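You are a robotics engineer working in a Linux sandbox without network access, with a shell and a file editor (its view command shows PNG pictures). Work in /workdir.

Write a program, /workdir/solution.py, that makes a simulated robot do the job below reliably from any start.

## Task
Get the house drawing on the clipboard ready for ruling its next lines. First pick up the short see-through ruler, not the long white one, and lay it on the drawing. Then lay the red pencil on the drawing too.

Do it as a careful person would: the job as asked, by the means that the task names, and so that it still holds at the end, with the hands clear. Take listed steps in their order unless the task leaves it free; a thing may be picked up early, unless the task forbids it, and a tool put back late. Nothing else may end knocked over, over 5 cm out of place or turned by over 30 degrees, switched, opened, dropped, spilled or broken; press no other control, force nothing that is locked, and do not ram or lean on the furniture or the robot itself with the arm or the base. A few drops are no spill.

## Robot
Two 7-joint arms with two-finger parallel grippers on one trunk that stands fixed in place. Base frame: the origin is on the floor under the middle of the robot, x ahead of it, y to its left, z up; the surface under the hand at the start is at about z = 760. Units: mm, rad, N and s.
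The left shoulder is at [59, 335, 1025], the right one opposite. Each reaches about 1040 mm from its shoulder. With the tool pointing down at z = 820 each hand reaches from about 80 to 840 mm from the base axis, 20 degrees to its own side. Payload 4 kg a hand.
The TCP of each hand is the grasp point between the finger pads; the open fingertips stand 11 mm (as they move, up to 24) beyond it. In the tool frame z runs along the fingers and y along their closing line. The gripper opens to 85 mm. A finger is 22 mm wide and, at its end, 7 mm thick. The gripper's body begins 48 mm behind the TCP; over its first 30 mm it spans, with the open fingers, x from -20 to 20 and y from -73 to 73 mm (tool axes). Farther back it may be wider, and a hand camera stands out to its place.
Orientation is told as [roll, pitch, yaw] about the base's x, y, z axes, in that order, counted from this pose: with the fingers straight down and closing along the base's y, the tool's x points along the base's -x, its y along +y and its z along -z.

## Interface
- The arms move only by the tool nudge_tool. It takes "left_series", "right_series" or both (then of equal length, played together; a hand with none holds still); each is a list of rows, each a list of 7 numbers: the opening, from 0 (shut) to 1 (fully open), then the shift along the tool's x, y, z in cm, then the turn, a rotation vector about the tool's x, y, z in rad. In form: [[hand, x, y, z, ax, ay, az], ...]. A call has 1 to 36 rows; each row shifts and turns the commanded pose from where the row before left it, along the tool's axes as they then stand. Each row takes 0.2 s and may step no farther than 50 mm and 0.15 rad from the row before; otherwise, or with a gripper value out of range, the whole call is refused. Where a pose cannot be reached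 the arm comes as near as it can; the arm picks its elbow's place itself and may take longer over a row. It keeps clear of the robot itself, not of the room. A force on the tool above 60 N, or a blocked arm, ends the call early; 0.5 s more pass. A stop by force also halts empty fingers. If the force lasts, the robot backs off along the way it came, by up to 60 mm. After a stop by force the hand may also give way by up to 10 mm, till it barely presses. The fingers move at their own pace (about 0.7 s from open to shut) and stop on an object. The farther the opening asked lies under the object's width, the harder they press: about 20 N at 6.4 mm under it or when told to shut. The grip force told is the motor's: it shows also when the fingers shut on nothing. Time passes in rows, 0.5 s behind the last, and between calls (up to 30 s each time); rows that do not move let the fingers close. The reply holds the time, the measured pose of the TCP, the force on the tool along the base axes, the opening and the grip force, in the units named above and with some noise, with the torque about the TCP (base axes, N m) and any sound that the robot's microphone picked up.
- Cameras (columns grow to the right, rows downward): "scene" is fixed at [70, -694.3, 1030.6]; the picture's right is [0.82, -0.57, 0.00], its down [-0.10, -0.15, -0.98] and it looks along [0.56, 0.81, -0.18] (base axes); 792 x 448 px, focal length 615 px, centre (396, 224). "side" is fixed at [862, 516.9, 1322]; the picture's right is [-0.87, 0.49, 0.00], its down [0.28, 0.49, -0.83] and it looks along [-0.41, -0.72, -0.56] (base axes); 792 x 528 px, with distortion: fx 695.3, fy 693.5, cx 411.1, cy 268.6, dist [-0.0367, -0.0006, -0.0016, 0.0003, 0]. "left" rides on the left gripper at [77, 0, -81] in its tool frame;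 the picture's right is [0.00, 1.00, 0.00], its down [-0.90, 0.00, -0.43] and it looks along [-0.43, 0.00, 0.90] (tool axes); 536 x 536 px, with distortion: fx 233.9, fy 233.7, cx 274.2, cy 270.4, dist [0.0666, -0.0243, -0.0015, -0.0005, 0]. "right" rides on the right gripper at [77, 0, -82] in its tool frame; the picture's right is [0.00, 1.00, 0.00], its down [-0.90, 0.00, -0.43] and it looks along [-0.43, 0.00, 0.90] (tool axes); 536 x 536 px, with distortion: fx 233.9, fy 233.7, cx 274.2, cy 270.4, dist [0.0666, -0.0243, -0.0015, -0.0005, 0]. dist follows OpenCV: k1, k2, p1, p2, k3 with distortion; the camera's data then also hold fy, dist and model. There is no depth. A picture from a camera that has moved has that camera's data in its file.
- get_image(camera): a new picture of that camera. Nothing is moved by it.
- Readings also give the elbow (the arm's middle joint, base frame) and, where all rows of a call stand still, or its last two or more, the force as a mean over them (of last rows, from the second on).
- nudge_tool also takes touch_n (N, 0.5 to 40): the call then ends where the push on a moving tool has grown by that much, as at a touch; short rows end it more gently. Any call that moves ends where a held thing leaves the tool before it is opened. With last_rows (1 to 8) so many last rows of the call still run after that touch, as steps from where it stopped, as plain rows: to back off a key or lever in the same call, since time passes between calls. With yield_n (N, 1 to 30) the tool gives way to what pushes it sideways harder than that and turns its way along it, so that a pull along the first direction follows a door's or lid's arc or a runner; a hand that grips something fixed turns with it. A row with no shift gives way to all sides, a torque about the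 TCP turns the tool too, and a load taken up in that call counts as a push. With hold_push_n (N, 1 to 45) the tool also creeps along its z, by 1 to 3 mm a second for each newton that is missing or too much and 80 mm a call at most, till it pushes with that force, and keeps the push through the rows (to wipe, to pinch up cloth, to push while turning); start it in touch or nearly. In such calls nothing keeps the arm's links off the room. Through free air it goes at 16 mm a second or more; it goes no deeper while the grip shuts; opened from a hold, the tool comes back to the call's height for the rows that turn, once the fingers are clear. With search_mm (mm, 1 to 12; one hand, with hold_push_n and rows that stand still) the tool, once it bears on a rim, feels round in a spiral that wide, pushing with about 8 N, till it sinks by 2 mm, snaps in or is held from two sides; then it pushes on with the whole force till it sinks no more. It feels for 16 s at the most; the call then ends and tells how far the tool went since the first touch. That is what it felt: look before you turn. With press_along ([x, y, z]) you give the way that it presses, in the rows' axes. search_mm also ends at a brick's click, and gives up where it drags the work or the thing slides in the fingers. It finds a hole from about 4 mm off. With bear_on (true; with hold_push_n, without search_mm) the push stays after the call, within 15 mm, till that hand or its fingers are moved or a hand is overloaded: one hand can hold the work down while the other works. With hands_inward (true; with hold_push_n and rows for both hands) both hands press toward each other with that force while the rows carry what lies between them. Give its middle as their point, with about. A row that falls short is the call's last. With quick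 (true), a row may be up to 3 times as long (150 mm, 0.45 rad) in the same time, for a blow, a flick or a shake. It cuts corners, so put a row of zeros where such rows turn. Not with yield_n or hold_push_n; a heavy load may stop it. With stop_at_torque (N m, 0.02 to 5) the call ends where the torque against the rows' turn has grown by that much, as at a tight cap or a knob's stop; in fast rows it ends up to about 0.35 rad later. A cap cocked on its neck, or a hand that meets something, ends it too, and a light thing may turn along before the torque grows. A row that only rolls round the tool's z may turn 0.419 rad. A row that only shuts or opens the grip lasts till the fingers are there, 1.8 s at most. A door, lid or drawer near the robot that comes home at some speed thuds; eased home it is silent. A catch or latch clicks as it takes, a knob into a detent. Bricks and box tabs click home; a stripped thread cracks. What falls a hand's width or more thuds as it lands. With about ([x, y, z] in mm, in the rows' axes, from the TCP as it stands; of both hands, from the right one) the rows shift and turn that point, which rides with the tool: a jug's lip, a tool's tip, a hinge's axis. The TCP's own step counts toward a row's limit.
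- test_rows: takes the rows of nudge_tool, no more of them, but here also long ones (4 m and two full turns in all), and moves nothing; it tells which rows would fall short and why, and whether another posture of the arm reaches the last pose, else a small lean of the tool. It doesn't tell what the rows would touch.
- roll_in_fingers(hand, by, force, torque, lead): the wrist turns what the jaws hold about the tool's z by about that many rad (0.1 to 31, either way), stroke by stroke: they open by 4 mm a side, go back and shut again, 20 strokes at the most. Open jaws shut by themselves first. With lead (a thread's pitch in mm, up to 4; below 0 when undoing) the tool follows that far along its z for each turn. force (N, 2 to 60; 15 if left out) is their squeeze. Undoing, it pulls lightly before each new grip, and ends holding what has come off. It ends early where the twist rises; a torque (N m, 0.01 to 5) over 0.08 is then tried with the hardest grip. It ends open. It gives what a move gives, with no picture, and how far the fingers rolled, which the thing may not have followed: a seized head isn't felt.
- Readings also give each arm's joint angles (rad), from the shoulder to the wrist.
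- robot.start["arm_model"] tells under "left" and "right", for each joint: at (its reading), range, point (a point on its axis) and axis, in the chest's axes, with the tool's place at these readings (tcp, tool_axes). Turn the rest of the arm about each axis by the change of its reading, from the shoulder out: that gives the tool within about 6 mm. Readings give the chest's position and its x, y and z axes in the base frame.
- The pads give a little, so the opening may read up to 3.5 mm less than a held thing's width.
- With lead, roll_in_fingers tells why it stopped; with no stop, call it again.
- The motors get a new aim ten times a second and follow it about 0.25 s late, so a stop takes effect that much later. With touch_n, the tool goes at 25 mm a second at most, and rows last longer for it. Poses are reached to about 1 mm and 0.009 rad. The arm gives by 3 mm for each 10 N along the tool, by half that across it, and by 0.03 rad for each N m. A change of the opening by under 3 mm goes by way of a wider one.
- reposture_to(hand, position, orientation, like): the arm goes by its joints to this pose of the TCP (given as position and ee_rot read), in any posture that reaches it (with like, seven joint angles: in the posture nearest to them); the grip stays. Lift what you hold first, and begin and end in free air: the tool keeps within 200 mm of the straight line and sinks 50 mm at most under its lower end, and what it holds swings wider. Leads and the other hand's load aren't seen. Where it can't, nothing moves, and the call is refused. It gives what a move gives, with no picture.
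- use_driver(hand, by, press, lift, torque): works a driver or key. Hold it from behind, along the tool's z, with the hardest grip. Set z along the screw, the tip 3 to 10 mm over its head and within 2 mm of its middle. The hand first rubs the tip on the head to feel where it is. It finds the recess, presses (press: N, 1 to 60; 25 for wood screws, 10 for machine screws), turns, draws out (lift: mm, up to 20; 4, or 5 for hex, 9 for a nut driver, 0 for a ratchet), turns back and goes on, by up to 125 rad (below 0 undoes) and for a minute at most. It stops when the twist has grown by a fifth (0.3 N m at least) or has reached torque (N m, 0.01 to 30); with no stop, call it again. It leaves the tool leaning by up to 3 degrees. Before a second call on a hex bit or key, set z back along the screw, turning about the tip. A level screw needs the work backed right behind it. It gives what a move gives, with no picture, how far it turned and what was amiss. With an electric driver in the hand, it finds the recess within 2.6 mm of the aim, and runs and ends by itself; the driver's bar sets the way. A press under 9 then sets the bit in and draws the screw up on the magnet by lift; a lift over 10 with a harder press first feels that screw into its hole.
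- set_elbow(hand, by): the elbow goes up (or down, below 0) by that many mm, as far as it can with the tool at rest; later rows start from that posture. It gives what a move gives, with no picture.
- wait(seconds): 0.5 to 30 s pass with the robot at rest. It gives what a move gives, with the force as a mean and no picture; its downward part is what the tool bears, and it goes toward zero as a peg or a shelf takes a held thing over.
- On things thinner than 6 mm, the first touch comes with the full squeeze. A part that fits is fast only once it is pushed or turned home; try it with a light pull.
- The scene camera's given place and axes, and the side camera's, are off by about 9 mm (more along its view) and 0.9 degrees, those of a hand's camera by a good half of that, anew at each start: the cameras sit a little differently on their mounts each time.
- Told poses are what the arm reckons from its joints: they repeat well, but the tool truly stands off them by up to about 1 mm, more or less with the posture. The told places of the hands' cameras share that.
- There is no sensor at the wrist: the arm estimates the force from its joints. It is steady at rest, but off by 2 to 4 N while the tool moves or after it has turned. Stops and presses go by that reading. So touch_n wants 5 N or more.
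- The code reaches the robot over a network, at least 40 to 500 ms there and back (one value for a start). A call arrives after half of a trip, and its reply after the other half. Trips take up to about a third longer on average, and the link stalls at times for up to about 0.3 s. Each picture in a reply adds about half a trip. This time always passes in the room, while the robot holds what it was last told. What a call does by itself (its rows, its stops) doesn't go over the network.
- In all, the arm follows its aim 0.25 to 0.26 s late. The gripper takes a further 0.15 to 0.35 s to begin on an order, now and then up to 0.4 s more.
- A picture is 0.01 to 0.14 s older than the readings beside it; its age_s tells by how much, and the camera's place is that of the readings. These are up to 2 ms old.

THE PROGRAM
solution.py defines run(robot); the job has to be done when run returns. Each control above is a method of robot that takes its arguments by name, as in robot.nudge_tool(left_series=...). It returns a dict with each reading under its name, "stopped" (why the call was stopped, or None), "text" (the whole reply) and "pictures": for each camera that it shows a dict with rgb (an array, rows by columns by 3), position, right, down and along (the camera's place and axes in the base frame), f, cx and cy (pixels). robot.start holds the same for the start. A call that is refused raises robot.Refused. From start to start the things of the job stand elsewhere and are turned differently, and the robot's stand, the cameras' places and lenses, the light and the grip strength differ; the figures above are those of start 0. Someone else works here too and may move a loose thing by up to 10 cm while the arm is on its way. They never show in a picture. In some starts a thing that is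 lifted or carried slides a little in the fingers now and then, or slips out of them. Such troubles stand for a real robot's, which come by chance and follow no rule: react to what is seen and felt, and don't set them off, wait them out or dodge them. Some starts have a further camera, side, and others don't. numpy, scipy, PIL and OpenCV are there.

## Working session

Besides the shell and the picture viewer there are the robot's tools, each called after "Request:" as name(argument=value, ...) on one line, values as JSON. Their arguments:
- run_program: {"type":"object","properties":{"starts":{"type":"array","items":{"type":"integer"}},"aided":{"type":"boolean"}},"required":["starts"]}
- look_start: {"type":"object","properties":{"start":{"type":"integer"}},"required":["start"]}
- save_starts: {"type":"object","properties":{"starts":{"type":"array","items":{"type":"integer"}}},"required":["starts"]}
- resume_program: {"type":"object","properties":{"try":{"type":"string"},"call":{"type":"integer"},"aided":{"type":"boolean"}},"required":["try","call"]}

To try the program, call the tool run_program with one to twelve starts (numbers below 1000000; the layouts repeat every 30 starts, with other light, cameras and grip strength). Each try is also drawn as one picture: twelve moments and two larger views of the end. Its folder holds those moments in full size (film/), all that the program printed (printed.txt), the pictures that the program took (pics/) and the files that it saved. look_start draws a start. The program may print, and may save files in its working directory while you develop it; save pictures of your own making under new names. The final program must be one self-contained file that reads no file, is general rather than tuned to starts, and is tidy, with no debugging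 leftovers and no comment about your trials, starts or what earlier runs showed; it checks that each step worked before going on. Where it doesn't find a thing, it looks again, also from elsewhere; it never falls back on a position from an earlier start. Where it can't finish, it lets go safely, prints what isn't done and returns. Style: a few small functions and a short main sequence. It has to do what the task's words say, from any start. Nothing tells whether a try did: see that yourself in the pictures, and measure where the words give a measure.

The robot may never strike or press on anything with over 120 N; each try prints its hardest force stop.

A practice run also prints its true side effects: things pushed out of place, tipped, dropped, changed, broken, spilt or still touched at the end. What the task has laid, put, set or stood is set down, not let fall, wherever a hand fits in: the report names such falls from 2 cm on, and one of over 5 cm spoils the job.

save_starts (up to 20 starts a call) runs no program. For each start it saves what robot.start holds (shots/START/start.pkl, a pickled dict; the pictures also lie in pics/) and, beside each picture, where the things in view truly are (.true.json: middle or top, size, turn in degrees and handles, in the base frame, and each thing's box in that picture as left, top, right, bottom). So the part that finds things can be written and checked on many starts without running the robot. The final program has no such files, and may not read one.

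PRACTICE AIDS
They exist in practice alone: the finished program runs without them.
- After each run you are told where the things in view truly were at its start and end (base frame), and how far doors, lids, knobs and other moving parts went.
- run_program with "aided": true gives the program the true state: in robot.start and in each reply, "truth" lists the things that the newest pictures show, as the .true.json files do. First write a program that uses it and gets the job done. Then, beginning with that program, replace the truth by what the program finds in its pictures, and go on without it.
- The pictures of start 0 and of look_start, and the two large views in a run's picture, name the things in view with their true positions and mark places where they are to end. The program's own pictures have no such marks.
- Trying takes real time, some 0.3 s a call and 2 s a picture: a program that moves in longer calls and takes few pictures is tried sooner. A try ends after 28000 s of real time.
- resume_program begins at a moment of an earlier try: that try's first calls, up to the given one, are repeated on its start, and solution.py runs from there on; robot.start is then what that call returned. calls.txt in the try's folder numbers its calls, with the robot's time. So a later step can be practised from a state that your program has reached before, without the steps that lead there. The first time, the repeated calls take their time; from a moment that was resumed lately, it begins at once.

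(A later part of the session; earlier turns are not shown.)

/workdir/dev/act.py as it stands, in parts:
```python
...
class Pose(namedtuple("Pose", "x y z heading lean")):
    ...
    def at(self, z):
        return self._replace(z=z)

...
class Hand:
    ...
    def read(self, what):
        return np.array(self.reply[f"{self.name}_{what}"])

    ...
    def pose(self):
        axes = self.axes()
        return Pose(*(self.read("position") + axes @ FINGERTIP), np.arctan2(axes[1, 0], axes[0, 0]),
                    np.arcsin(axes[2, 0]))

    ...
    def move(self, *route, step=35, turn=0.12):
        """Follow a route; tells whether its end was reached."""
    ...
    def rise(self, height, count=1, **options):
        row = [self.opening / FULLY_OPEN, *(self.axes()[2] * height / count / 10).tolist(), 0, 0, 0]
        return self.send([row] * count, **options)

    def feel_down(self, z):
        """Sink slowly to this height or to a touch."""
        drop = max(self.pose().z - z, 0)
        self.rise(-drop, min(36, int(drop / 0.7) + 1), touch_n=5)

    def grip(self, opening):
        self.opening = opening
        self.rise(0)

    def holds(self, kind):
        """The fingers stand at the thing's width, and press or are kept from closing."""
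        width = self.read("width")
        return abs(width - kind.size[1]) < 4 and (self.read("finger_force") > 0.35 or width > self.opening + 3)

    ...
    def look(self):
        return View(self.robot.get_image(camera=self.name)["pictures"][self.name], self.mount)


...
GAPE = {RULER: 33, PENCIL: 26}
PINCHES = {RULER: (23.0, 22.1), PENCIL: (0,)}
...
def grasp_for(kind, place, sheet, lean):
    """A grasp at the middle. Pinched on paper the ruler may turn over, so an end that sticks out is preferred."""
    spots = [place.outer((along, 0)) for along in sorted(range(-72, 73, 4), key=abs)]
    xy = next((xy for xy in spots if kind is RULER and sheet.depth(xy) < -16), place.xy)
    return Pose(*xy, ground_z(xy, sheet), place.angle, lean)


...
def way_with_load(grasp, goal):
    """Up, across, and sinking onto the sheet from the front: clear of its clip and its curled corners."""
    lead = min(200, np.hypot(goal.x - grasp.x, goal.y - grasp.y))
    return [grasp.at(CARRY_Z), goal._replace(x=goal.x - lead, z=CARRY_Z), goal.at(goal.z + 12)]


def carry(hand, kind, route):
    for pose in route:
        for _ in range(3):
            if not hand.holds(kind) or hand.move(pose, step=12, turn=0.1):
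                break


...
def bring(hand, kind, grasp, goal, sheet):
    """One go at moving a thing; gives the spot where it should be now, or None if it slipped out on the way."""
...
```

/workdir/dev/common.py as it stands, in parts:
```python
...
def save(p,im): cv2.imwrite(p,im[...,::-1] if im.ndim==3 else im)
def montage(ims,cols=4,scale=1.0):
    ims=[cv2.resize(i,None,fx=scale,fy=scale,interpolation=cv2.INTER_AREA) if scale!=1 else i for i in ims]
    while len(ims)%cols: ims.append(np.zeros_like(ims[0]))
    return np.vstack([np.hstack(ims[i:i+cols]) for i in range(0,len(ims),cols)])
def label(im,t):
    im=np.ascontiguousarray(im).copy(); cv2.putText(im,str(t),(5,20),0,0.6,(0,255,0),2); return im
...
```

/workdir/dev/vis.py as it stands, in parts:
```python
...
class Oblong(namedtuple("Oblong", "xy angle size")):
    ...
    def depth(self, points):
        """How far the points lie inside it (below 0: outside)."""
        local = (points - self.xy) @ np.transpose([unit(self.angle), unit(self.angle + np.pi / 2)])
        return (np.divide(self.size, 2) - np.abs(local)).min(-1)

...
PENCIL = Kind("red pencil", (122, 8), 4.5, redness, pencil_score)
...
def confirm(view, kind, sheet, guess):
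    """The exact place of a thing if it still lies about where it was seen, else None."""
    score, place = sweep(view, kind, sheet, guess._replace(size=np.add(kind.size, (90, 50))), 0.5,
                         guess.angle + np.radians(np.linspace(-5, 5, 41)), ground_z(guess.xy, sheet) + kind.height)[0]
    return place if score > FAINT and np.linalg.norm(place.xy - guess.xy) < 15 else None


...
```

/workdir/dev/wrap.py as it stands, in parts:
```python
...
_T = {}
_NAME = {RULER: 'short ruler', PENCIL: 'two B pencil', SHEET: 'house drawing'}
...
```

Request:
resume_program(try="024_start101", call=24, aided=true)

```text
start 101: the program crashed; ended at 68 s after 1 calls; force stops 0; side effects: ruler is still touched; picture: runs/026_start101/film.png
truly, at the start (base frame, mm): short ruler middle [448.0, 89.0, 761.0], turned 172.0 degrees; house drawing middle [810.0, 50.0, 764.0], its own corners [[705.0, 198.0, 763.0], [705.0, -97.0, 776.0], [915.0, -99.0, 765.0], [915.0, 198.0, 763.0]], 100% lying open; two B pencil middle [535.0, -6.0, 764.0], turned -161.0 degrees; pencil drawer middle [597.0, 457.0, 659.0], slid to 0.0 (shut 0.0, open 320.0); pencil pot middle [857.0, 357.0, 810.0], turned -90.0 degrees; wire clip middle [815.0, 188.0, 766.0], turned to 0.4 degrees (shut -1.0, open 75.0); eraser middle [720.0, -390.0, 766.0], turned -20.0 degrees; lamp head middle [750.0, 664.0, 1061.0], turned to 0.0 degrees (shut -25.0, open 20.0); scrap paper sheet middle [835.0, -206.0, 760.0], its own corners [[687.0, -99.0, 760.0], [685.0, -309.0, 760.0], [982.0, -312.0, 760.0], [984.0, -102.0, 760.0]], 100% lying open; lamp switch middle [718.0, 657.0, 793.0], turned to 10.0 degrees (shut -10.0, open 10.0); instrument drawer middle [597.0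, 50.0, 659.0], slid to 0.0 (shut 0.0, open 320.0); clipboard middle [814.0, 73.0, 764.0], turned -90.0 degrees; hard pencil middle [750.0, -450.0, 764.0], turned -8.0 degrees
truly, at the end (base frame, mm): short ruler middle [885.0, 70.0, 770.0], turned 179.0 degrees; house drawing middle [810.0, 50.0, 764.0], its own corners [[705.0, 198.0, 763.0], [705.0, -97.0, 775.0], [915.0, -99.0, 765.0], [915.0, 198.0, 763.0]], 100% lying open; two B pencil middle [535.0, -6.0, 764.0], turned -161.0 degrees; clipboard middle [814.0, 73.0, 764.0], turned -90.0 degrees; wire clip middle [815.0, 188.0, 766.0], turned to 0.4 degrees (shut -1.0, open 75.0); long ruler middle [988.0, 60.0, 761.0], turned 88.0 degrees; art brush middle [1050.0, 30.0, 765.0], turned -87.0 degrees; instrument drawer middle [597.0, 50.0, 659.0], slid to 0.0 (shut 0.0, open 320.0); scrap paper sheet middle [835.0, -206.0, 760.0], its own corners [[687.0, -99.0, 760.0], [685.0, -309.0, 760.0], [982.0, -312.0, 760.0], [984.0, -102.0, 760.0]], 100% lying open; pencil pot middle [857.0, 357.0, 810.0], turned -90.0 degrees; ink pad middle [1092.0, 240.0, 767.0], turned -90.0 degrees; sponge middle [1150.0, 70.0, 776.0]; eraser middle [720.0, -390.0, 766.0], turned -20.0 degrees; ink pad lid middle [1165.0, 240.0, 777.0], turned to 172.0 degrees (shut 0.0, open 172.0); broad set square middle [1023.0, 419.0, 761.0], turned -82.0 degrees; hard pencil middle [750.0, -450.0, 764.0], turned -8.0 degrees
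truly, parts that move: pencil drawer slides from 0 (shut) to 320 (open) mm: 0 at the start, 0 to 0 on the way, 0 at the end; wire clip turns from -1 (shut) to 75 (open) degrees: 0.4 at the start, 0.4 to 0.4 on the way, 0.4 at the end; lamp head turns from -25 (shut) to 20 (open) degrees: 0 at the start, 0 to 0 on the way, 0 at the end; lamp switch turns from -10 (shut) to 10 (open) degrees: 10 at the start, 10 to 10 on the way, 10 at the end; instrument drawer slides from 0 (shut) to 320 (open) mm: 0 at the start, 0 to 0 on the way, 0 at the end; ink pad lid turns from 0 (shut) to 172 (open) degrees: 172 at the start, 172 to 172 on the way, 172 at the end
Traceback (most recent call last):
  File "solution.py", line 3, in run
    print(r['left_position'], r['left_width'], r['left_finger_force'], [(t['centre'], t['yaw']) for t in r['truth'] if t['name'] == 'short ruler'])
          ~^^^^^^^^^^^^^^^^^
KeyError: 'left_position'
```

```bash
cd /workdir/dev; cp main.py ../solution.py; ls ../runs | tail -2; python - <<'E'
from common import *
fs=[sorted(glob.glob(f'../runs/{r}_start101/pics/*_left.png'))[-1] for r in ('025','026')]
save('m1.png',montage([label(cv2.imread(f)[...,::-1],f[-12:]) for f in fs],2,1.2))
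E
```

```text
025_start101
026_start101
```

View /workdir/dev/m1.png

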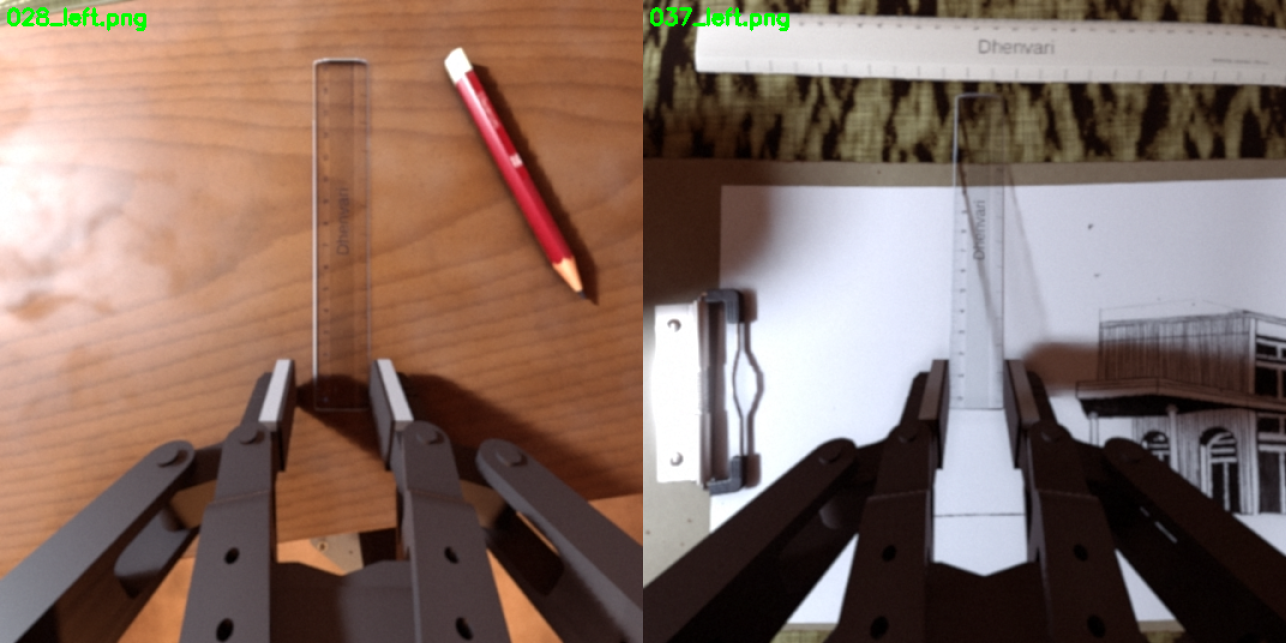

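```bash
cd /workdir/dev && cat vis.py && cat mk.sh
```

```text
"""Lay the short see-through ruler, then the red pencil, on the house drawing.

Lengths are in mm, angles in rad, places in the base frame.
"""
import contextlib
import itertools
from collections import namedtuple
from operator import itemgetter

import cv2
import numpy as np
from scipy.optimize import least_squares
from scipy.spatial.transform import Rotation as Rot

DESK_Z = 760.0
SHEET_Z = DESK_Z + 3.5
SHEET_SIZE = (297.0, 210.0)
UNSEEN = 50.0  # stands in for hidden places, so high that nothing stands out beside them


def unit(angle):
    return np.array([np.cos(angle), np.sin(angle)])


def wrap(angle):
    return (angle + np.pi) % (2 * np.pi) - np.pi


class Oblong(namedtuple("Oblong", "xy angle size")):
    """A level rectangle: its middle, the direction of its length, its length and width."""

    def outer(self, local):
        return self.xy + np.asarray(local) @ [unit(self.angle), unit(self.angle + np.pi / 2)]

    def depth(self, points):
        """How far the points lie inside it (below 0: outside)."""
        local = (points - self.xy) @ np.transpose([unit(self.angle), unit(self.angle + np.pi / 2)])
        return (np.divide(self.size, 2) - np.abs(local)).min(-1)

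    def rim(self):
        return self.outer(np.multiply(list(itertools.product(np.linspace(-0.5, 0.5, 17), (-0.5, 0.5))), self.size))

    def raster(self, step):
        """Its points as a picture: columns run along it, rows to its left."""
        cols, rows = (step * np.arange(-int(s / 2 / step), int(s / 2 / step) + 1) for s in self.size)
        return self.outer(np.dstack(np.meshgrid(cols, rows)))


# ---------------------------------------------------------------- hand cameras

class View:
    """A hand camera's picture; mount is the camera's shift and turn from its told place."""

    def __init__(self, picture, mount):
        told = np.column_stack([picture[axis] for axis in ("right", "down", "along")])
        self.picture = picture
        self.eye = picture["position"] + told @ mount[:3]
        self.axes = told @ Rot.from_rotvec(mount[3:]).as_matrix()

    def rays(self, xy, z=DESK_Z):
        return (xy - self.eye[:2]) @ self.axes[:2] + (z - self.eye[2]) * self.axes[2]

    def on_desk(self, rays):
        way = np.asarray(rays) @ self.axes.T
        return self.eye[:2] + way[..., :2] * (DESK_Z - self.eye[2]) / way[..., 2:]

    def colours(self, xy, z=DESK_Z):
        """The colours at a raster of points, and which of them show past the open fingers."""
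        pic, rays = self.picture, self.rays(xy, z)
        x, y = (np.clip(rays[..., i] / np.maximum(rays[..., 2], 1), -2, 2) for i in (0, 1))
        r2 = x * x + y * y
        k1, k2, p1, p2, k3 = pic.get("dist", np.zeros(5))
        gain = 1 + r2 * (k1 + r2 * (k2 + r2 * k3))
        u = pic["f"] * (x * gain + 2 * p1 * x * y + p2 * (r2 + 2 * x * x)) + pic["cx"]
        v = pic.get("fy", pic["f"]) * (y * gain + p1 * (r2 + 2 * y * y) + 2 * p2 * x * y) + pic["cy"]
        rows, cols = pic["rgb"].shape[:2]
        seen = (r2 < 2.6) & (u > 1) & (u < cols - 2) & (v > 1) & (v < rows - 2)
        seen &= (y < 0.1) | ((np.abs(x) < 0.26) & (y < 0.66))
        rgb = cv2.remap(np.float32(pic["rgb"]), np.float32(u), np.float32(v), cv2.INTER_CUBIC,
                        borderMode=cv2.BORDER_REPLICATE)
        return np.clip(rgb, 0, 255), seen


def blur(image, sigma):
    return cv2.GaussianBlur(image, (0, 0), sigma)


def patch_shift(patch, window):
    """The columns and rows by which a patch lies off a window's middle; None if unclear."""
    fit = cv2.matchTemplate(window, patch, cv2.TM_CCOEFF_NORMED)
    _, best, _, (col, row) = cv2.minMaxLoc(fit)
    rival = cv2.circle(fit.copy(), (col, row), 4, -1, -1).max()
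    if best < max(0.6, rival + 0.15) or min(col, row) < 1 or max(col, row) > len(fit) - 2:
        return None
    before, after = fit[[row, row - 1], [col - 1, col]], fit[[row, row + 1], [col + 1, col]]
    return (col, row) + 0.5 * (before - after) / (before + after - 2 * best - 1e-6) - len(fit) // 2


def shared_rays(a, b, step=1.5, half=16):
    """For two views, pairs of rays that meet the same spot of the desk's pattern."""
    xy = Oblong((a.eye[:2] + b.eye[:2]) / 2, 0, (900, 900)).raster(step)
    grains, usable = [], True
    for view in (a, b):
        rgb, seen = view.colours(xy)
        shade = np.log(rgb.mean(2) + 15)
        grains.append(blur(shade, 0.8) - blur(shade, 4))
        usable = usable & cv2.erode(np.uint8(seen), np.ones((2 * half + 5,) * 2))
    pairs = []
    for row, col in itertools.product(range(2 * half, len(xy) - 2 * half, half), repeat=2):
        if usable[row, col]:
            shift = patch_shift(*(grain[row - n:row + n + 1, col - n:col + n + 1]
                                  for grain, n in zip(grains, (half, 2 * half))))
            if shift is not None:
                pairs.append([a.rays(xy[row, col]), b.rays(xy[row, col] + step * shift)])
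    return np.reshape(pairs, (-1, 2, 3))


def fit_mount(pictures):
    """The mount error with which several pictures of one camera agree about the desk."""
    def misses(mount, matches):
        gaps = [View(a, mount).on_desk(rays[:, 0]) - View(b, mount).on_desk(rays[:, 1]) for a, b, rays in matches]
        return np.append(np.concatenate(gaps), 0.3 * mount / usual)

    mount, usual = np.zeros(6), np.array([4, 4, 4, 0.01, 0.01, 0.01])
    for loss, scale in (("soft_l1", 1.5), ("cauchy", 0.4)):
        matches = [(a, b, shared_rays(View(a, mount), View(b, mount))) for a, b in itertools.combinations(pictures, 2)]
        mount = least_squares(misses, mount, loss=loss, f_scale=scale, x_scale=usual, args=(matches,)).x
    return mount


# ---------------------------------------------------------------- finding things

def beside(image, rows):
    """At each cell, the image's value that many rows farther on."""
    rows = round(rows)
    return np.pad(image, ((max(-rows, 0), max(rows, 0)), (0, 0)), "edge")[max(rows, 0):][:len(image)]


def mean_along(image, cells):
    return cv2.blur(image, (int(cells) | 1, 1), borderType=cv2.BORDER_CONSTANT)


def line_score(image, step, length, flank):
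    """How well a line of this length stands out along the rows, up to 1."""
    image = mean_along(image, 7 / step)
    rise = image - np.maximum(beside(image, -flank / step), beside(image, flank / step))
    return mean_along(np.maximum(np.tanh(rise), -0.4) * (image < UNSEEN / 3), length / step)


def clear_edges(rgb, step, sheet_depth):
    """Clear plastic has edges paler than the desk; on paper they are slight steps of shade."""
    warm, blue = rgb[..., :2].mean(2), rgb[..., 2]
    around = blur(warm, 6 / step) + 1
    pale = (blue - warm * blur(blue, 6 / step) / around) / (around + 40)
    slope = np.hypot(*np.gradient(blur(np.log(warm + 20), 0.7 / step), step))
    pale[cv2.dilate(np.uint8(blue > 1.6 * warm + 20), np.ones((int(20 / step),) * 2)) > 0] = 0
    return np.minimum(25 * pale * (sheet_depth < -4) + 150 * blur(slope, 0.6 / step) * (sheet_depth > 4), 15)


def ruler_score(image, step):
    sides, ends = line_score(image, step, 158, 2.8), line_score(cv2.transpose(image), step, 21, 2.8)
    a, b = beside(sides, -12.1 / step), beside(sides, 12.1 / step)
    both_ends = cv2.transpose(beside(ends, -79.5 / step) + beside(ends, 79.5 / step))
    return 0.35 * np.minimum(a, b) + 0.2 * (a + b) + 0.125 * both_ends


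def redness(rgb, step, sheet_depth):
    red, green, blue = cv2.split(blur(rgb, 0.6 / step))
    crimson = (red - 2.1 * green + np.minimum(blue, 0.7 * red) - 18).clip(0) / 30
    return blur(cv2.morphologyEx(crimson, cv2.MORPH_CLOSE, np.ones((int(4 / step) | 1,) * 2)), 1.6 / step)


def pencil_score(image, step):
    return line_score(image, step, 100, 7.5)


def whiteness(rgb, step, sheet_depth):
    return 8 * np.log(rgb.min(2) + 20)


def sheet_score(image, step):
    def opposite_edges(image, length, gap):
        rise = mean_along(np.tanh(beside(image, 3 / step) - beside(image, -3 / step)), length / step)
        return beside(rise, -gap / 2 / step) - beside(rise, gap / 2 / step)

    return (opposite_edges(image, *SHEET_SIZE) + opposite_edges(cv2.transpose(image), *SHEET_SIZE[::-1]).T) / 4


Kind = namedtuple("Kind", "name size height layer score")
SHEET = Kind("house drawing", SHEET_SIZE, 3.5, whiteness, sheet_score)
RULER = Kind("short ruler", (160, 25), 1.5, clear_edges, ruler_score)
PENCIL = Kind("red pencil", (122, 8), 4.5, redness, pencil_score)
SURE, FAINT = 0.55, 0.36  # scores that count anywhere, and only where the thing is expected


def ground_z(xy, sheet):
    return SHEET_Z if sheet and sheet.depth(xy) > 0 else DESK_Z


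def sweep(view, kind, sheet, area, step, angles, z):
    """For each direction, the score and place of the best match within the area, best first."""
    xy = area.raster(step)
    rgb, seen = view.colours(xy, z)
    image = np.float32(np.where(seen, kind.layer(rgb, step, sheet and sheet.depth(xy)), UNSEEN))
    middle = (image.shape[1] // 2, image.shape[0] // 2)
    matches = []
    for angle in angles:
        turn = cv2.getRotationMatrix2D(middle, np.degrees(angle - area.angle), 1.0)
        turned = cv2.warpAffine(image, turn, image.shape[::-1], borderValue=UNSEEN)
        _, score, _, cell = cv2.minMaxLoc(kind.score(turned, step))
        place = area._replace(angle=angle).outer(step * np.subtract(cell, middle))
        matches.append((score, Oblong(place, angle, kind.size)))
    return sorted(matches, key=itemgetter(0), reverse=True)


def candidates(view, kind, sheet=None):
    """The scores and places of the few likeliest matches in a view, best first."""
    span = min(850, 2.8 * (view.eye[2] - DESK_Z))
    whole = Oblong(view.on_desk([0, -0.2, 1]), 0, (span, span))
    rough = []
    for _, new in sweep(view, kind, sheet, whole, 1.35, np.radians(range(0, 180, 2)), DESK_Z + kind.height):
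        if all(np.linalg.norm(new.xy - old.xy) > 25 or abs(np.sin(new.angle - old.angle)) > 0.3 for old in rough):
            rough.append(new)
    fine = [sweep(view, kind, sheet, guess._replace(size=np.add(kind.size, (70, 40))), 0.5,
                  guess.angle + np.radians(np.linspace(-2, 2, 17)), ground_z(guess.xy, sheet) + kind.height)[0]
            for guess in rough[:4]]
    return sorted(fine, key=itemgetter(0), reverse=True)


def spot_thing(view, kind, sheet, expected):
    """The thing's place in a view, or None; expected is a spot that it should cover, or None."""
    for score, place in candidates(view, kind, sheet):
        if score > (FAINT if expected is not None and place.depth(expected) > -12 else SURE):
            return place
    return None


def confirm(view, kind, sheet, guess):
    """The exact place of a thing if it still lies about where it was seen, else None."""
    score, place = sweep(view, kind, sheet, guess._replace(size=np.add(kind.size, (90, 50))), 0.5,
                         guess.angle + np.radians(np.linspace(-5, 5, 41)), ground_z(guess.xy, sheet) + kind.height)[0]
    return place if score > FAINT and np.linalg.norm(place.xy - guess.xy) < 15 else None


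def spot_drawing(view):
    """The sheet that has a sketch on it, with its length pointing to its blanker half."""
    for score, sheet in candidates(view, SHEET):
        rgb, seen = view.colours(sheet._replace(size=np.subtract(SHEET_SIZE, 50)).raster(1.0), SHEET_Z)
        grey = rgb.mean(2)
        ink = grey < 0.75 * cv2.morphologyEx(grey, cv2.MORPH_CLOSE, np.ones((21, 21)))
        behind, ahead = (half.mean() for half in np.array_split(ink, 2, axis=1))
        white = np.mean(rgb.min(2) > 0.7 * rgb.max(2))
        if score > 0.8 and seen.mean() > 0.98 and white > 0.8 and max(behind, ahead) > 0.05:
            return sheet if ahead < behind else sheet._replace(angle=sheet.angle + np.pi)
    return None
cd /workdir/dev; cat vis.py act.py > main.py; cat main.py wrap.py > ../solution.py; python -m pyflakes main.py 2>/dev/null; python -c "import main"
```

```bash
cd /workdir/dev && cat act.py && cat wrap.py && cat summ.py
```

```text
# ---------------------------------------------------------------- the hands

TOOL_DOWN = np.diag([-1.0, 1.0, -1.0])
FINGERTIP = np.array([-11.0, 0.0, 23.0])  # in tool axes: the edge that is lowest when the tool leans
CAMERA = np.array([77.0, 0.0, -81.0])
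WRIST = np.array([0.0, 0.0, -310.0])
FULLY_OPEN = 85.0
TRAVEL_Z = DESK_Z + 130  # an empty hand passes over everything on the desk
CARRY_Z = DESK_Z + 42  # a thing is carried low, so that it cannot fall far


class Pose(namedtuple("Pose", "x y z heading lean")):
    """The fingertips' place; the fingers lean toward the heading, with the camera on that side."""

    def axes(self):
        return Rot.from_euler("xyz", [np.pi, -self.lean, self.heading]).as_matrix()

    def point(self, in_tool=0):
        return self[:3] + self.axes() @ (in_tool - FINGERTIP)

    def at(self, z):
        return self._replace(z=z)

    def hover(self):
        """A little above and behind, where a thing lying here shows whole between the fingers."""
        return Pose(*(self[:2] - 20 * unit(self.heading)), self.z + 45, self.heading, self.lean)


def lookout(x, y, height, heading):
    """The pose in which the camera looks straight down from this height over the desk."""
    pose = Pose(0, 0, 0, heading, 0.44)
    return Pose(*((x, y, DESK_Z + height) - pose.point(CAMERA)), *pose[3:])


class Hand:
    def __init__(self, robot, name):
        self.robot, self.name, self.reply = robot, name, robot.start
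        self.side = 1 if name == "left" else -1
        self.shoulder = np.array([59, 335 * self.side, 1025])
        self.rest = lookout(450, 320 * self.side, 350, 0)
        self.opening, self.mount, self.resting = FULLY_OPEN, np.zeros(6), False

    def read(self, what):
        return np.array(self.reply[f"{self.name}_{what}"])

    def axes(self):
        return Rot.from_euler("xyz", self.read("ee_rot")).as_matrix() @ TOOL_DOWN

    def pose(self):
        axes = self.axes()
        return Pose(*(self.read("position") + axes @ FINGERTIP), np.arctan2(axes[1, 0], axes[0, 0]),
                    np.arcsin(axes[2, 0]))

    def bearing(self, pose):
        """The heading at which the last joint would stand in the middle of its range."""
        return np.arctan2(pose.y - self.shoulder[1], pose.x - self.shoulder[0])

    def strain(self, pose):
        """How awkward a pose is: about 1 near a limit of the reach, of the last joint or of the free room."""
        wrist = pose.point(WRIST)
        stretch = (np.linalg.norm(wrist - self.shoulder) - 490) / 210
        twist = wrap(pose.heading - self.bearing(pose)) / 2.1
        outward = (self.side * wrist[1] - 160) / 290
        return stretch ** 8 + twist ** 6 + outward ** 6

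    def rows(self, route, step, turn):
        """Rows from the measured pose through those of a route, turning the way the last joint can."""
        stops = [pose._replace(heading=self.bearing(pose) + wrap(pose.heading - self.bearing(pose)))
                 for pose in (self.pose(), *route)]
        position, axes, rows = self.read("position"), self.axes(), []
        for start, end in zip(stops, stops[1:]):
            change = np.subtract(end, start)
            count = int(max(np.linalg.norm(change[:3]) / step, np.linalg.norm(change[3:]) / turn)) + 1
            for pose in map(Pose._make, np.linspace(start, end, count + 1)[1:]):
                rows.append([self.opening / FULLY_OPEN, *(axes.T @ (pose.point() - position) / 10),
                             *Rot.from_matrix(axes.T @ pose.axes()).as_rotvec()])
                position, axes = pose.point(), pose.axes()
        return np.array(rows).tolist()

    def send(self, rows, **options):
        self.resting = False
        self.reply = self.robot.nudge_tool(**{f"{self.name}_series": rows}, **options)
        return not self.reply["stopped"]

    def move(self, *route, step=35, turn=0.12):
        """Follow a route; tells whether its end was reached."""
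        for goal in route:
            for _ in range(4):
                rows = self.rows([goal], step, turn)
                if not self.send(rows[:36]):
                    return False
                if len(rows) <= 36:
                    break
            off = np.linalg.norm(self.read("position") - goal.point())
            if off > 8 or np.abs(self.axes() - goal.axes()).max() > 0.05:
                return False
        return True

    def way_to(self, goal):
        """A route for the empty hand: straight if the goal is close, else over the things on the desk."""
        here = self.pose()
        if np.hypot(goal.x - here.x, goal.y - here.y) < 40 and abs(wrap(goal.heading - here.heading)) < 0.4:
            return [goal]
        return [pose.at(TRAVEL_Z) for pose in (here, goal) if pose.z < TRAVEL_Z - 5] + [goal]

    def can_follow(self, route):
        verdict = self.robot.test_rows(**{f"{self.name}_series": self.rows(route, 150, 0.6)})
        return "every row is in reach" in verdict["text"]

    def rise(self, height, count=1, **options):
        row = [self.opening / FULLY_OPEN, *(self.axes()[2] * height / count / 10).tolist(), 0, 0, 0]
        return self.send([row] * count, **options)

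    def feel_down(self, z):
        """Sink slowly to this height or to a touch."""
        drop = max(self.pose().z - z, 0)
        self.rise(-drop, min(36, int(drop / 0.7) + 1), touch_n=5)

    def grip(self, opening):
        self.opening = opening
        self.rise(0)

    def holds(self, kind):
        """The fingers stand at the thing's width, and press or are kept from closing."""
        width = self.read("width")
        return abs(width - kind.size[1]) < 4 and (self.read("finger_force") > 0.35 or width > self.opening + 3)

    def unwind(self):
        """Go to rest by the joints, into a posture that leaves the last joint free to turn both ways."""
        angles = Rot.from_matrix(self.rest.axes() @ TOOL_DOWN).as_euler("xyz")
        with contextlib.suppress(self.robot.Refused):
            self.reply = self.robot.reposture_to(hand=self.name, position=self.rest.point().tolist(),
                                                 orientation=angles.tolist(), like=[0, 0.2, 0, 2.0, 0, 0.5, 0])
            self.resting = True

    def park(self):
        if not self.resting and not self.move(*self.way_to(self.rest)):
            self.unwind()
        self.resting = True

    def look(self):
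        return View(self.robot.get_image(camera=self.name)["pictures"][self.name], self.mount)


# ---------------------------------------------------------------- picking up and laying down

# The opening on the way down, and those to try for a hold. The thin, bevelled ruler takes only
# a light pinch: under a hard one the fingers ride up over its edges.
GAPE = {RULER: 33, PENCIL: 26}
PINCHES = {RULER: (23.0, 22.1), PENCIL: (0,)}
OVERHANG = {RULER: 30, PENCIL: 0}  # how far an end may stick out over the sheet's side


def grasp_for(kind, place, sheet, lean):
    """A grasp at the middle. Pinched on paper the ruler may turn over, so an end that sticks out is preferred."""
    spots = [place.outer((along, 0)) for along in sorted(range(-72, 73, 4), key=abs)]
    xy = next((xy for xy in spots if kind is RULER and sheet.depth(xy) < -16), place.xy)
    return Pose(*xy, ground_z(xy, sheet), place.angle, lean)


def pick_up(hand, kind, grasp, on_paper):
    """Set the fingertips down on both sides of the thing, pinch and lift it; tells whether it came along."""
    hand.opening = GAPE[kind]
    if not hand.move(grasp.at(grasp.z + 20), grasp.at(grasp.z + 9), step=10):
        return False
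    hand.feel_down(grasp.z - 6)
    if hand.pose().z > grasp.z + 1.7:  # a finger stands on something beside it
        hand.rise(3)
        hand.grip(kind.size[1] + 3)
        hand.feel_down(grasp.z - 6)
    hand.rise(1.2 if kind is PENCIL else 0.4 if on_paper else -0.1)  # fingers that press on paper crease it
    for opening in PINCHES[kind]:
        hand.grip(opening)
        if hand.holds(kind):
            break
    hand.rise(12)
    return hand.holds(kind)


def way_with_load(grasp, goal):
    """Up, across, and sinking onto the sheet from the front: clear of its clip and its curled corners."""
    lead = min(200, np.hypot(goal.x - grasp.x, goal.y - grasp.y))
    return [grasp.at(CARRY_Z), goal._replace(x=goal.x - lead, z=CARRY_Z), goal.at(goal.z + 12)]


def carry(hand, kind, route):
    for pose in route:
        for _ in range(3):
            if not hand.holds(kind) or hand.move(pose, step=12, turn=0.1):
                break


def let_go(hand, kind, sheet):
    """Set down what is held without pressing on the sheet; a hand that feels nothing opens low as well."""
    low = ground_z(hand.pose()[:2], sheet) + (3.2 if hand.holds(kind) else 12)
    for _ in range(2):
        if hand.pose().z > low + 2:
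            hand.feel_down(low)
    hand.grip(GAPE[kind])
    hand.rise(50, 6)
    hand.grip(FULLY_OPEN)


def bring(hand, kind, grasp, goal, sheet):
    """One go at moving a thing; gives the spot where it should be now, or None if it slipped out on the way."""
    try:
        if not pick_up(hand, kind, grasp, on_paper=sheet.depth(grasp[:2]) > -15):
            print(f"The fingers missed the {kind.name}.")
            return grasp[:2]
        carry(hand, kind, way_with_load(grasp, goal))
        if not hand.holds(kind):
            print(f"The {kind.name} slipped out on the way.")
            return None
        return hand.pose()[:2]
    finally:
        let_go(hand, kind, sheet)


def lies_well(place, sheet, laid, room, overhang=0):
    """On the sheet, off its clipped and its loose end, and with this much room to what else lies there."""
    usable = sheet._replace(size=np.add(sheet.size, (-60, 2 * overhang - 4)))
    apart = all(other.depth(place.rim()).max() < -room and place.depth(other.rim()).max() < -room for other in laid)
    return apart and usable.depth(place.rim()).min() > room / 2


def free_spots(kind, sheet, laid):
    """The best free places on the sheet, with their costs: across it and just beside its middle."""
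    best, spots = -25 if laid else 25, []
    for along, across, turn in itertools.product(range(-85, 86, 10), range(-50, 51, 25), np.radians(range(0, 360, 15))):
        cost = np.hypot(along - best, across) / 40 + 0.4 * abs(np.cos(turn))
        spots.append((cost, Oblong(sheet.outer((along, across)), sheet.angle + turn, kind.size)))
    free = (spot for spot in sorted(spots, key=itemgetter(0)) if lies_well(spot[1], sheet, laid, room=22))
    return list(itertools.islice(free, 120))


class Unfinished(Exception):
    """The job cannot go on."""


class Job:
    """The two hands, the drawing and the things already laid on it."""

    # x, y toward the hand's own side, height, heading toward that side
    LOOKOUTS = [(450, 320, 350, 0), (470, 330, 330, -1.5), (620, 70, 340, 0), (470, 80, 330, -1.5),
                (430, 230, 330, 1.2), (520, 220, 260, -0.3), (520, 0, 260, -0.3), (660, 0, 280, -0.4)]

    def __init__(self, robot):
        self.hands = [Hand(robot, "left"), Hand(robot, "right")]
        self.sheet, self.laid = None, {}

    def make_room_for(self, hand):
        for other in self.hands:
            if other is not hand:
                other.park()

    def look_from(self, hand, pose):
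        self.make_room_for(hand)
        hand.move(*hand.way_to(pose))
        return hand.look()

    def calibrate(self):
        """Fit both cameras' mounts; gives the views that served for it."""
        views = []
        for hand in self.hands:
            hand.unwind()
        for hand in reversed(self.hands):
            pictures = [hand.robot.start["pictures"][hand.name]]
            for pose in (hand.rest, lookout(620, 70 * hand.side, 340, 0)):
                pictures.append(self.look_from(hand, pose).picture)
            hand.mount = fit_mount(pictures)
            views += [View(picture, hand.mount) for picture in pictures]
        return views[::-1]

    def look_around(self):
        for (x, y, height, heading), hand in itertools.product(self.LOOKOUTS, self.hands):
            yield self.look_from(hand, lookout(x, y * hand.side, height, heading * hand.side))

    def look_at(self, hand, xy):
        """Two views of a place, from different heights and sides."""
        for height, headings in ((260, (0, -0.5, -1.5)), (330, (0.6, -1.0, 1.5))):
            poses = [lookout(*(xy - height / 3 * unit(turn)), height, turn) for turn in hand.side * np.array(headings)]
            yield self.look_from(hand, min(poses, key=hand.strain))

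    def find(self, kind, views, expected=None):
        """Where a thing is: sought in these views first, then from all round the desk."""
        for view in itertools.chain(views, self.look_around()):
            place = spot_drawing(view) if kind is SHEET else spot_thing(view, kind, self.sheet, expected)
            if place:
                return place
        raise Unfinished(f"the {kind.name} is nowhere to be seen")

    def survey(self):
        """Look at the drawing afresh, in case it has shifted; gives views of what lies on it."""
        hand = min(self.hands, key=lambda hand: hand.resting)
        view = self.look_from(hand, lookout(*(self.sheet.xy - (110, 0)), 300, 0))
        self.sheet = self.find(SHEET, [view])
        return itertools.chain([view], self.look_at(hand, self.sheet.xy))

    def others(self, kind):
        return [place for other, place in self.laid.items() if other is not kind]

    def plan(self, kind, place, failed):
        """The hand, grasp and goal that strain the arm least and differ from grasps that failed here."""
        spots, options = list(free_spots(kind, self.sheet, self.others(kind))), []
        for hand, flip, lean in itertools.product(self.hands, (0, np.pi), (0.28, 0.38, 0.48, 0.6)):
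            grasp = grasp_for(kind, place._replace(angle=place.angle + flip), self.sheet, lean)
            held_at = ((grasp[:2] - place.xy) @ unit(grasp.heading), 0)
            cost = hand.strain(grasp) + 8 * (lean - 0.48) ** 2
            cost += sum(0.3 + 0.3 * (lean == old.lean) for old in failed if np.cos(old.heading - grasp.heading) > 0)
            goals = [(extra, Pose(*spot.outer(held_at), SHEET_Z, spot.angle, lean)) for extra, spot in spots]
            rated = [(cost + extra + hand.strain(goal) + 0.1 * abs(wrap(goal.heading - grasp.heading)),
                      hand, grasp, goal) for extra, goal in goals]
            options += sorted(rated, key=itemgetter(0))[:2]
        for _, hand, grasp, goal in sorted(options, key=itemgetter(0)):
            self.make_room_for(hand)
            if hand.can_follow([*hand.way_to(grasp.hover()), grasp, *way_with_load(grasp, goal), goal]):
                return hand, grasp, goal
        raise Unfinished(f"no hand can bring the {kind.name} to the drawing")

    def lay(self, kind, views):
        """Bring a thing onto the drawing, again after each miss or slip, till it is seen to lie there."""
        failed, before = [], self.laid.pop(kind, None)
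        expected, slack = (before.xy, 10) if before else (None, 0)
        for _ in range(25):
            place = self.find(kind, views, expected)
            if lies_well(place, self.sheet, self.others(kind), 6 - slack, OVERHANG[kind]):
                self.laid[kind] = place
                return
            failed = [old for old in failed if place.depth(old[:2]) > -5]
            hand, grasp, goal = self.plan(kind, place, failed)
            failed.append(grasp)
            close_up = self.look_from(hand, grasp.hover())
            place = confirm(close_up, kind, self.sheet, place._replace(angle=grasp.heading))
            if not place:  # it has been moved, or does not show from here
                views, expected = itertools.chain([close_up], self.look_at(hand, grasp[:2])), None
                continue
            expected = bring(hand, kind, grasp_for(kind, place, self.sheet, grasp.lean), goal, self.sheet)
            views = self.look_at(hand, hand.pose()[:2])
        raise Unfinished(f"the {kind.name} could not be held all the way")


def run(robot):
    job = Job(robot)
    try:
        views = job.calibrate()
        job.sheet = job.find(SHEET, views)
        for kind in (RULER, PENCIL):
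            job.lay(kind, views)
            for done in list(job.laid):
                job.lay(done, job.survey())
        print("The short ruler and the red pencil lie on the drawing.")
    except (Unfinished, robot.Refused) as trouble:
        left = [f"laying the {kind.name} on the drawing" for kind in (RULER, PENCIL) if kind not in job.laid]
        print(f"Not done: {', '.join(left + ['the last check'])} ({trouble}).")
    for hand in job.hands:
        hand.park()


# ---- development logging
_out = open('res.txt', 'w')
def _log(*a): print(*a, file=_out, flush=True)
_T = {}
_NAME = {RULER: 'short ruler', PENCIL: 'two B pencil', SHEET: 'house drawing'}
def _err(kind, o):
    t = _T.get(_NAME[kind])
    s = '(%.0f,%.0f) %.0f' % (*o.xy, np.degrees(o.angle))
    if not t: return s
    a = np.radians(t.get('yaw', 90)); d = o.xy - t['centre'][:2]
    return s + ' err %.1f %.1f %.1f' % (d @ unit(a), d @ unit(a + np.pi / 2), np.degrees(np.arctan(np.tan(o.angle - a))))
_cand = candidates
def candidates(view, kind, sheet=None):
    F = _cand(view, kind, sheet); _log('  cand', kind.name, view.eye.round(), [round(f[0], 2) for f in F[:2]], F and _err(kind, F[0][1])); return F
_conf = confirm
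def confirm(view, kind, sheet, guess):
    o = _conf(view, kind, sheet, guess); _log('  confirm', kind.name, round(_last[0],2), o and _err(kind, o)); return o
_sweep = sweep; _last=[0]
def sweep(*a):
    r=_sweep(*a); _last[0]=r[0][0]; return r
_plan = Job.plan
def _p(self, kind, *a):
    r = _plan(self, kind, *a); _log('PLAN', kind.name, r[0].name, np.round(r[1], 2).tolist(), np.round(r[2], 2).tolist()); return r
Job.plan = _p
_pick = pick_up
def pick_up(hand, kind, *a, **k):
    r = _pick(hand, kind, *a, **k); _log('PICK', kind.name, bool(r), k, hand.read('width'), hand.read('finger_force')); return r
_carry = carry
def carry(hand, kind, route):
    goal=route[-1]; p=hand.pose(); _carry(hand, kind, route); q=hand.pose()
    _log('CARRY', kind.name, bool(hand.holds(kind)), 'went %.0f of %.0f' % (np.hypot(q.x-p.x,q.y-p.y), np.hypot(goal.x-p.x,goal.y-p.y)), hand.read('width'), hand.read('finger_force'))
class _Robot:
    def __init__(s, r): s.r, s.start, s.Refused, s.n = r, r.start, r.Refused, 0
    def __getattr__(s, name):
        def call(**k):
            s.n += 1
            try: r = getattr(s.r, name)(**k)
            except s.Refused as e:
                _log('REFUSED', name, e); raise
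            _T.update({t['name']: t for t in r.get('truth') or []})
            if name in ('nudge_tool', 'reposture_to'):
                sd = k.get('hand') or ('left' if 'left_series' in k else 'right')
                R = Rot.from_euler('xyz', r[sd + '_ee_rot']).as_matrix() @ TOOL_DOWN
                _log('    ', s.n, sd[0], len(k.get(sd + '_series', [])), 't', r['clock'], (r[sd + '_position'] + R @ FINGERTIP).round(1).tolist(), 'Fz', r[sd + '_ft_force'][2], 'w', r[sd + '_width'], r[sd + '_finger_force'], 'q7', r[sd+'_joint angles'][6], str(r['stopped'] or '')[:40], 'SHORT' if 'short' in r['text'].replace('short ruler','') else '')
            elif name == 'test_rows':
                if 'every row' not in r['text']: _log('  TEST', list(k), list(r), r['text'][:200])
            elif name == 'get_image':
                _log('    ', s.n, 'pic', *[(t['centre'], t['yaw'], t['tilt']) for n in ('short ruler', 'two B pencil') for t in [_T.get(n)] if t])
            return r
        return call
_run = run
def run(robot):
    _T.update({t['name']: t for t in robot.start.get('truth') or []})
    _run(_Robot(robot))
    _log('END', _T.get('house drawing'))
import sys,glob,re
for d in sorted(glob.glob(f'/workdir/runs/{sys.argv[1]}_*'),key=lambda d:int(d.split('start')[1])):
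    out=[]
    for l in open(d+'/res.txt'):
        w=l.split()
        if w[0]=='PLAN': out.append('|'+w[2][0].upper()+':'+w[3][0]+w[8][:-1])
        elif w[0]=='confirm': out.append('c'+w[3]+('(None)' if w[4]=='None' else '(%s,%s,%s)'%tuple(w[-3:])))
        elif w[0]=='PICK': out.append(('+' if w[3]=='True' else 'MISS')+w[-2]+'/'+w[-1]+('P' if 'True_' in l else ''))
        elif w[0]=='CARRY': out.append('ok' if w[3]=='True' else 'SLIP%s/%s'%(w[5],w[7]))
        elif w[0] in('TEST','REFUSED') : out.append(w[0])
        elif 'SHORT' in l: out.append('SHORT')
        elif w[0]=='cand':
            sc=float(re.search(r'\] \[(-?[\d.]+)',l).group(1))
            out.append(w[2][0]+'%d'%round(sc*100) if sc>0.4 else '.')
    print(d.split('start')[1],' '.join(out))
```

```bash
cd /workdir/dev && cp act.py act_v2.py && cp vis.py vis_v2.py && python - <<'E'
s=open('act.py').read()
old=s[s.index('def pick_up('):s.index('def way_with_load')]
new='''def straddle(hand, kind, grasp, on_paper):
    """Set the fingertips down on both sides of the thing; tells whether they got there."""
    hand.opening = GAPE[kind]
    if not hand.move(grasp.at(grasp.z + 20), grasp.at(grasp.z + 9), step=10):
        return False
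    hand.feel_down(grasp.z - 6)
    if hand.pose().z > grasp.z + 1.7:  # a finger stands on something beside it
        hand.rise(3)
        hand.grip(kind.size[1] + 3)
        hand.feel_down(grasp.z - 6)
    return hand.rise(1.2 if kind is PENCIL else 0.4 if on_paper else -0.1)  # fingers that press on paper crease it


def pick_up(hand, kind):
    """Pinch and lift what lies between the fingers; tells whether it came along."""
    for opening in PINCHES[kind]:
        hand.grip(opening)
        if hand.holds(kind):
            break
    hand.rise(12)
    return hand.holds(kind)


'''
s=s.replace(old,new)
old=s[s.index('def bring('):s.index('        carry(hand, kind, way_with_load(grasp, goal))')]
new='''def bring(hand, kind, place, goal, sheet):
    """One go at moving a thing; gives the spot where it should be now, or None if it slipped out on the way."""
    grasp = grasp_for(kind, place, sheet, goal.lean)
    try:
        ready = straddle(hand, kind, grasp, on_paper=sheet.depth(grasp[:2]) > -15)
        if not (ready and last_look(hand.look(), kind, sheet, place) and pick_up(hand, kind)):
            print(f"The fingers missed the {kind.name}.")
            return grasp[:2]
'''
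s=s.replace(old,new)
s=s.replace("expected = bring(hand, kind, grasp_for(kind, place, self.sheet, grasp.lean), goal, self.sheet)","expected = bring(hand, kind, place, goal, self.sheet)")
open('act.py','w').write(s)
E
cat > wrap_ll.py <<'E'
import pickle
_ll=[]
def last_look(view, kind, sheet, place):
    _ll.append((view.picture, view.eye, view.axes, kind.name, tuple(sheet), tuple(place), _T.get(_NAME[kind])))
    pickle.dump(_ll, open('ll.pkl','wb'))
    confirm(view, kind, sheet, place)
    return True
E
sh mk.sh; cat wrap_ll.py >> ../solution.py
```

```text
(no output)
```

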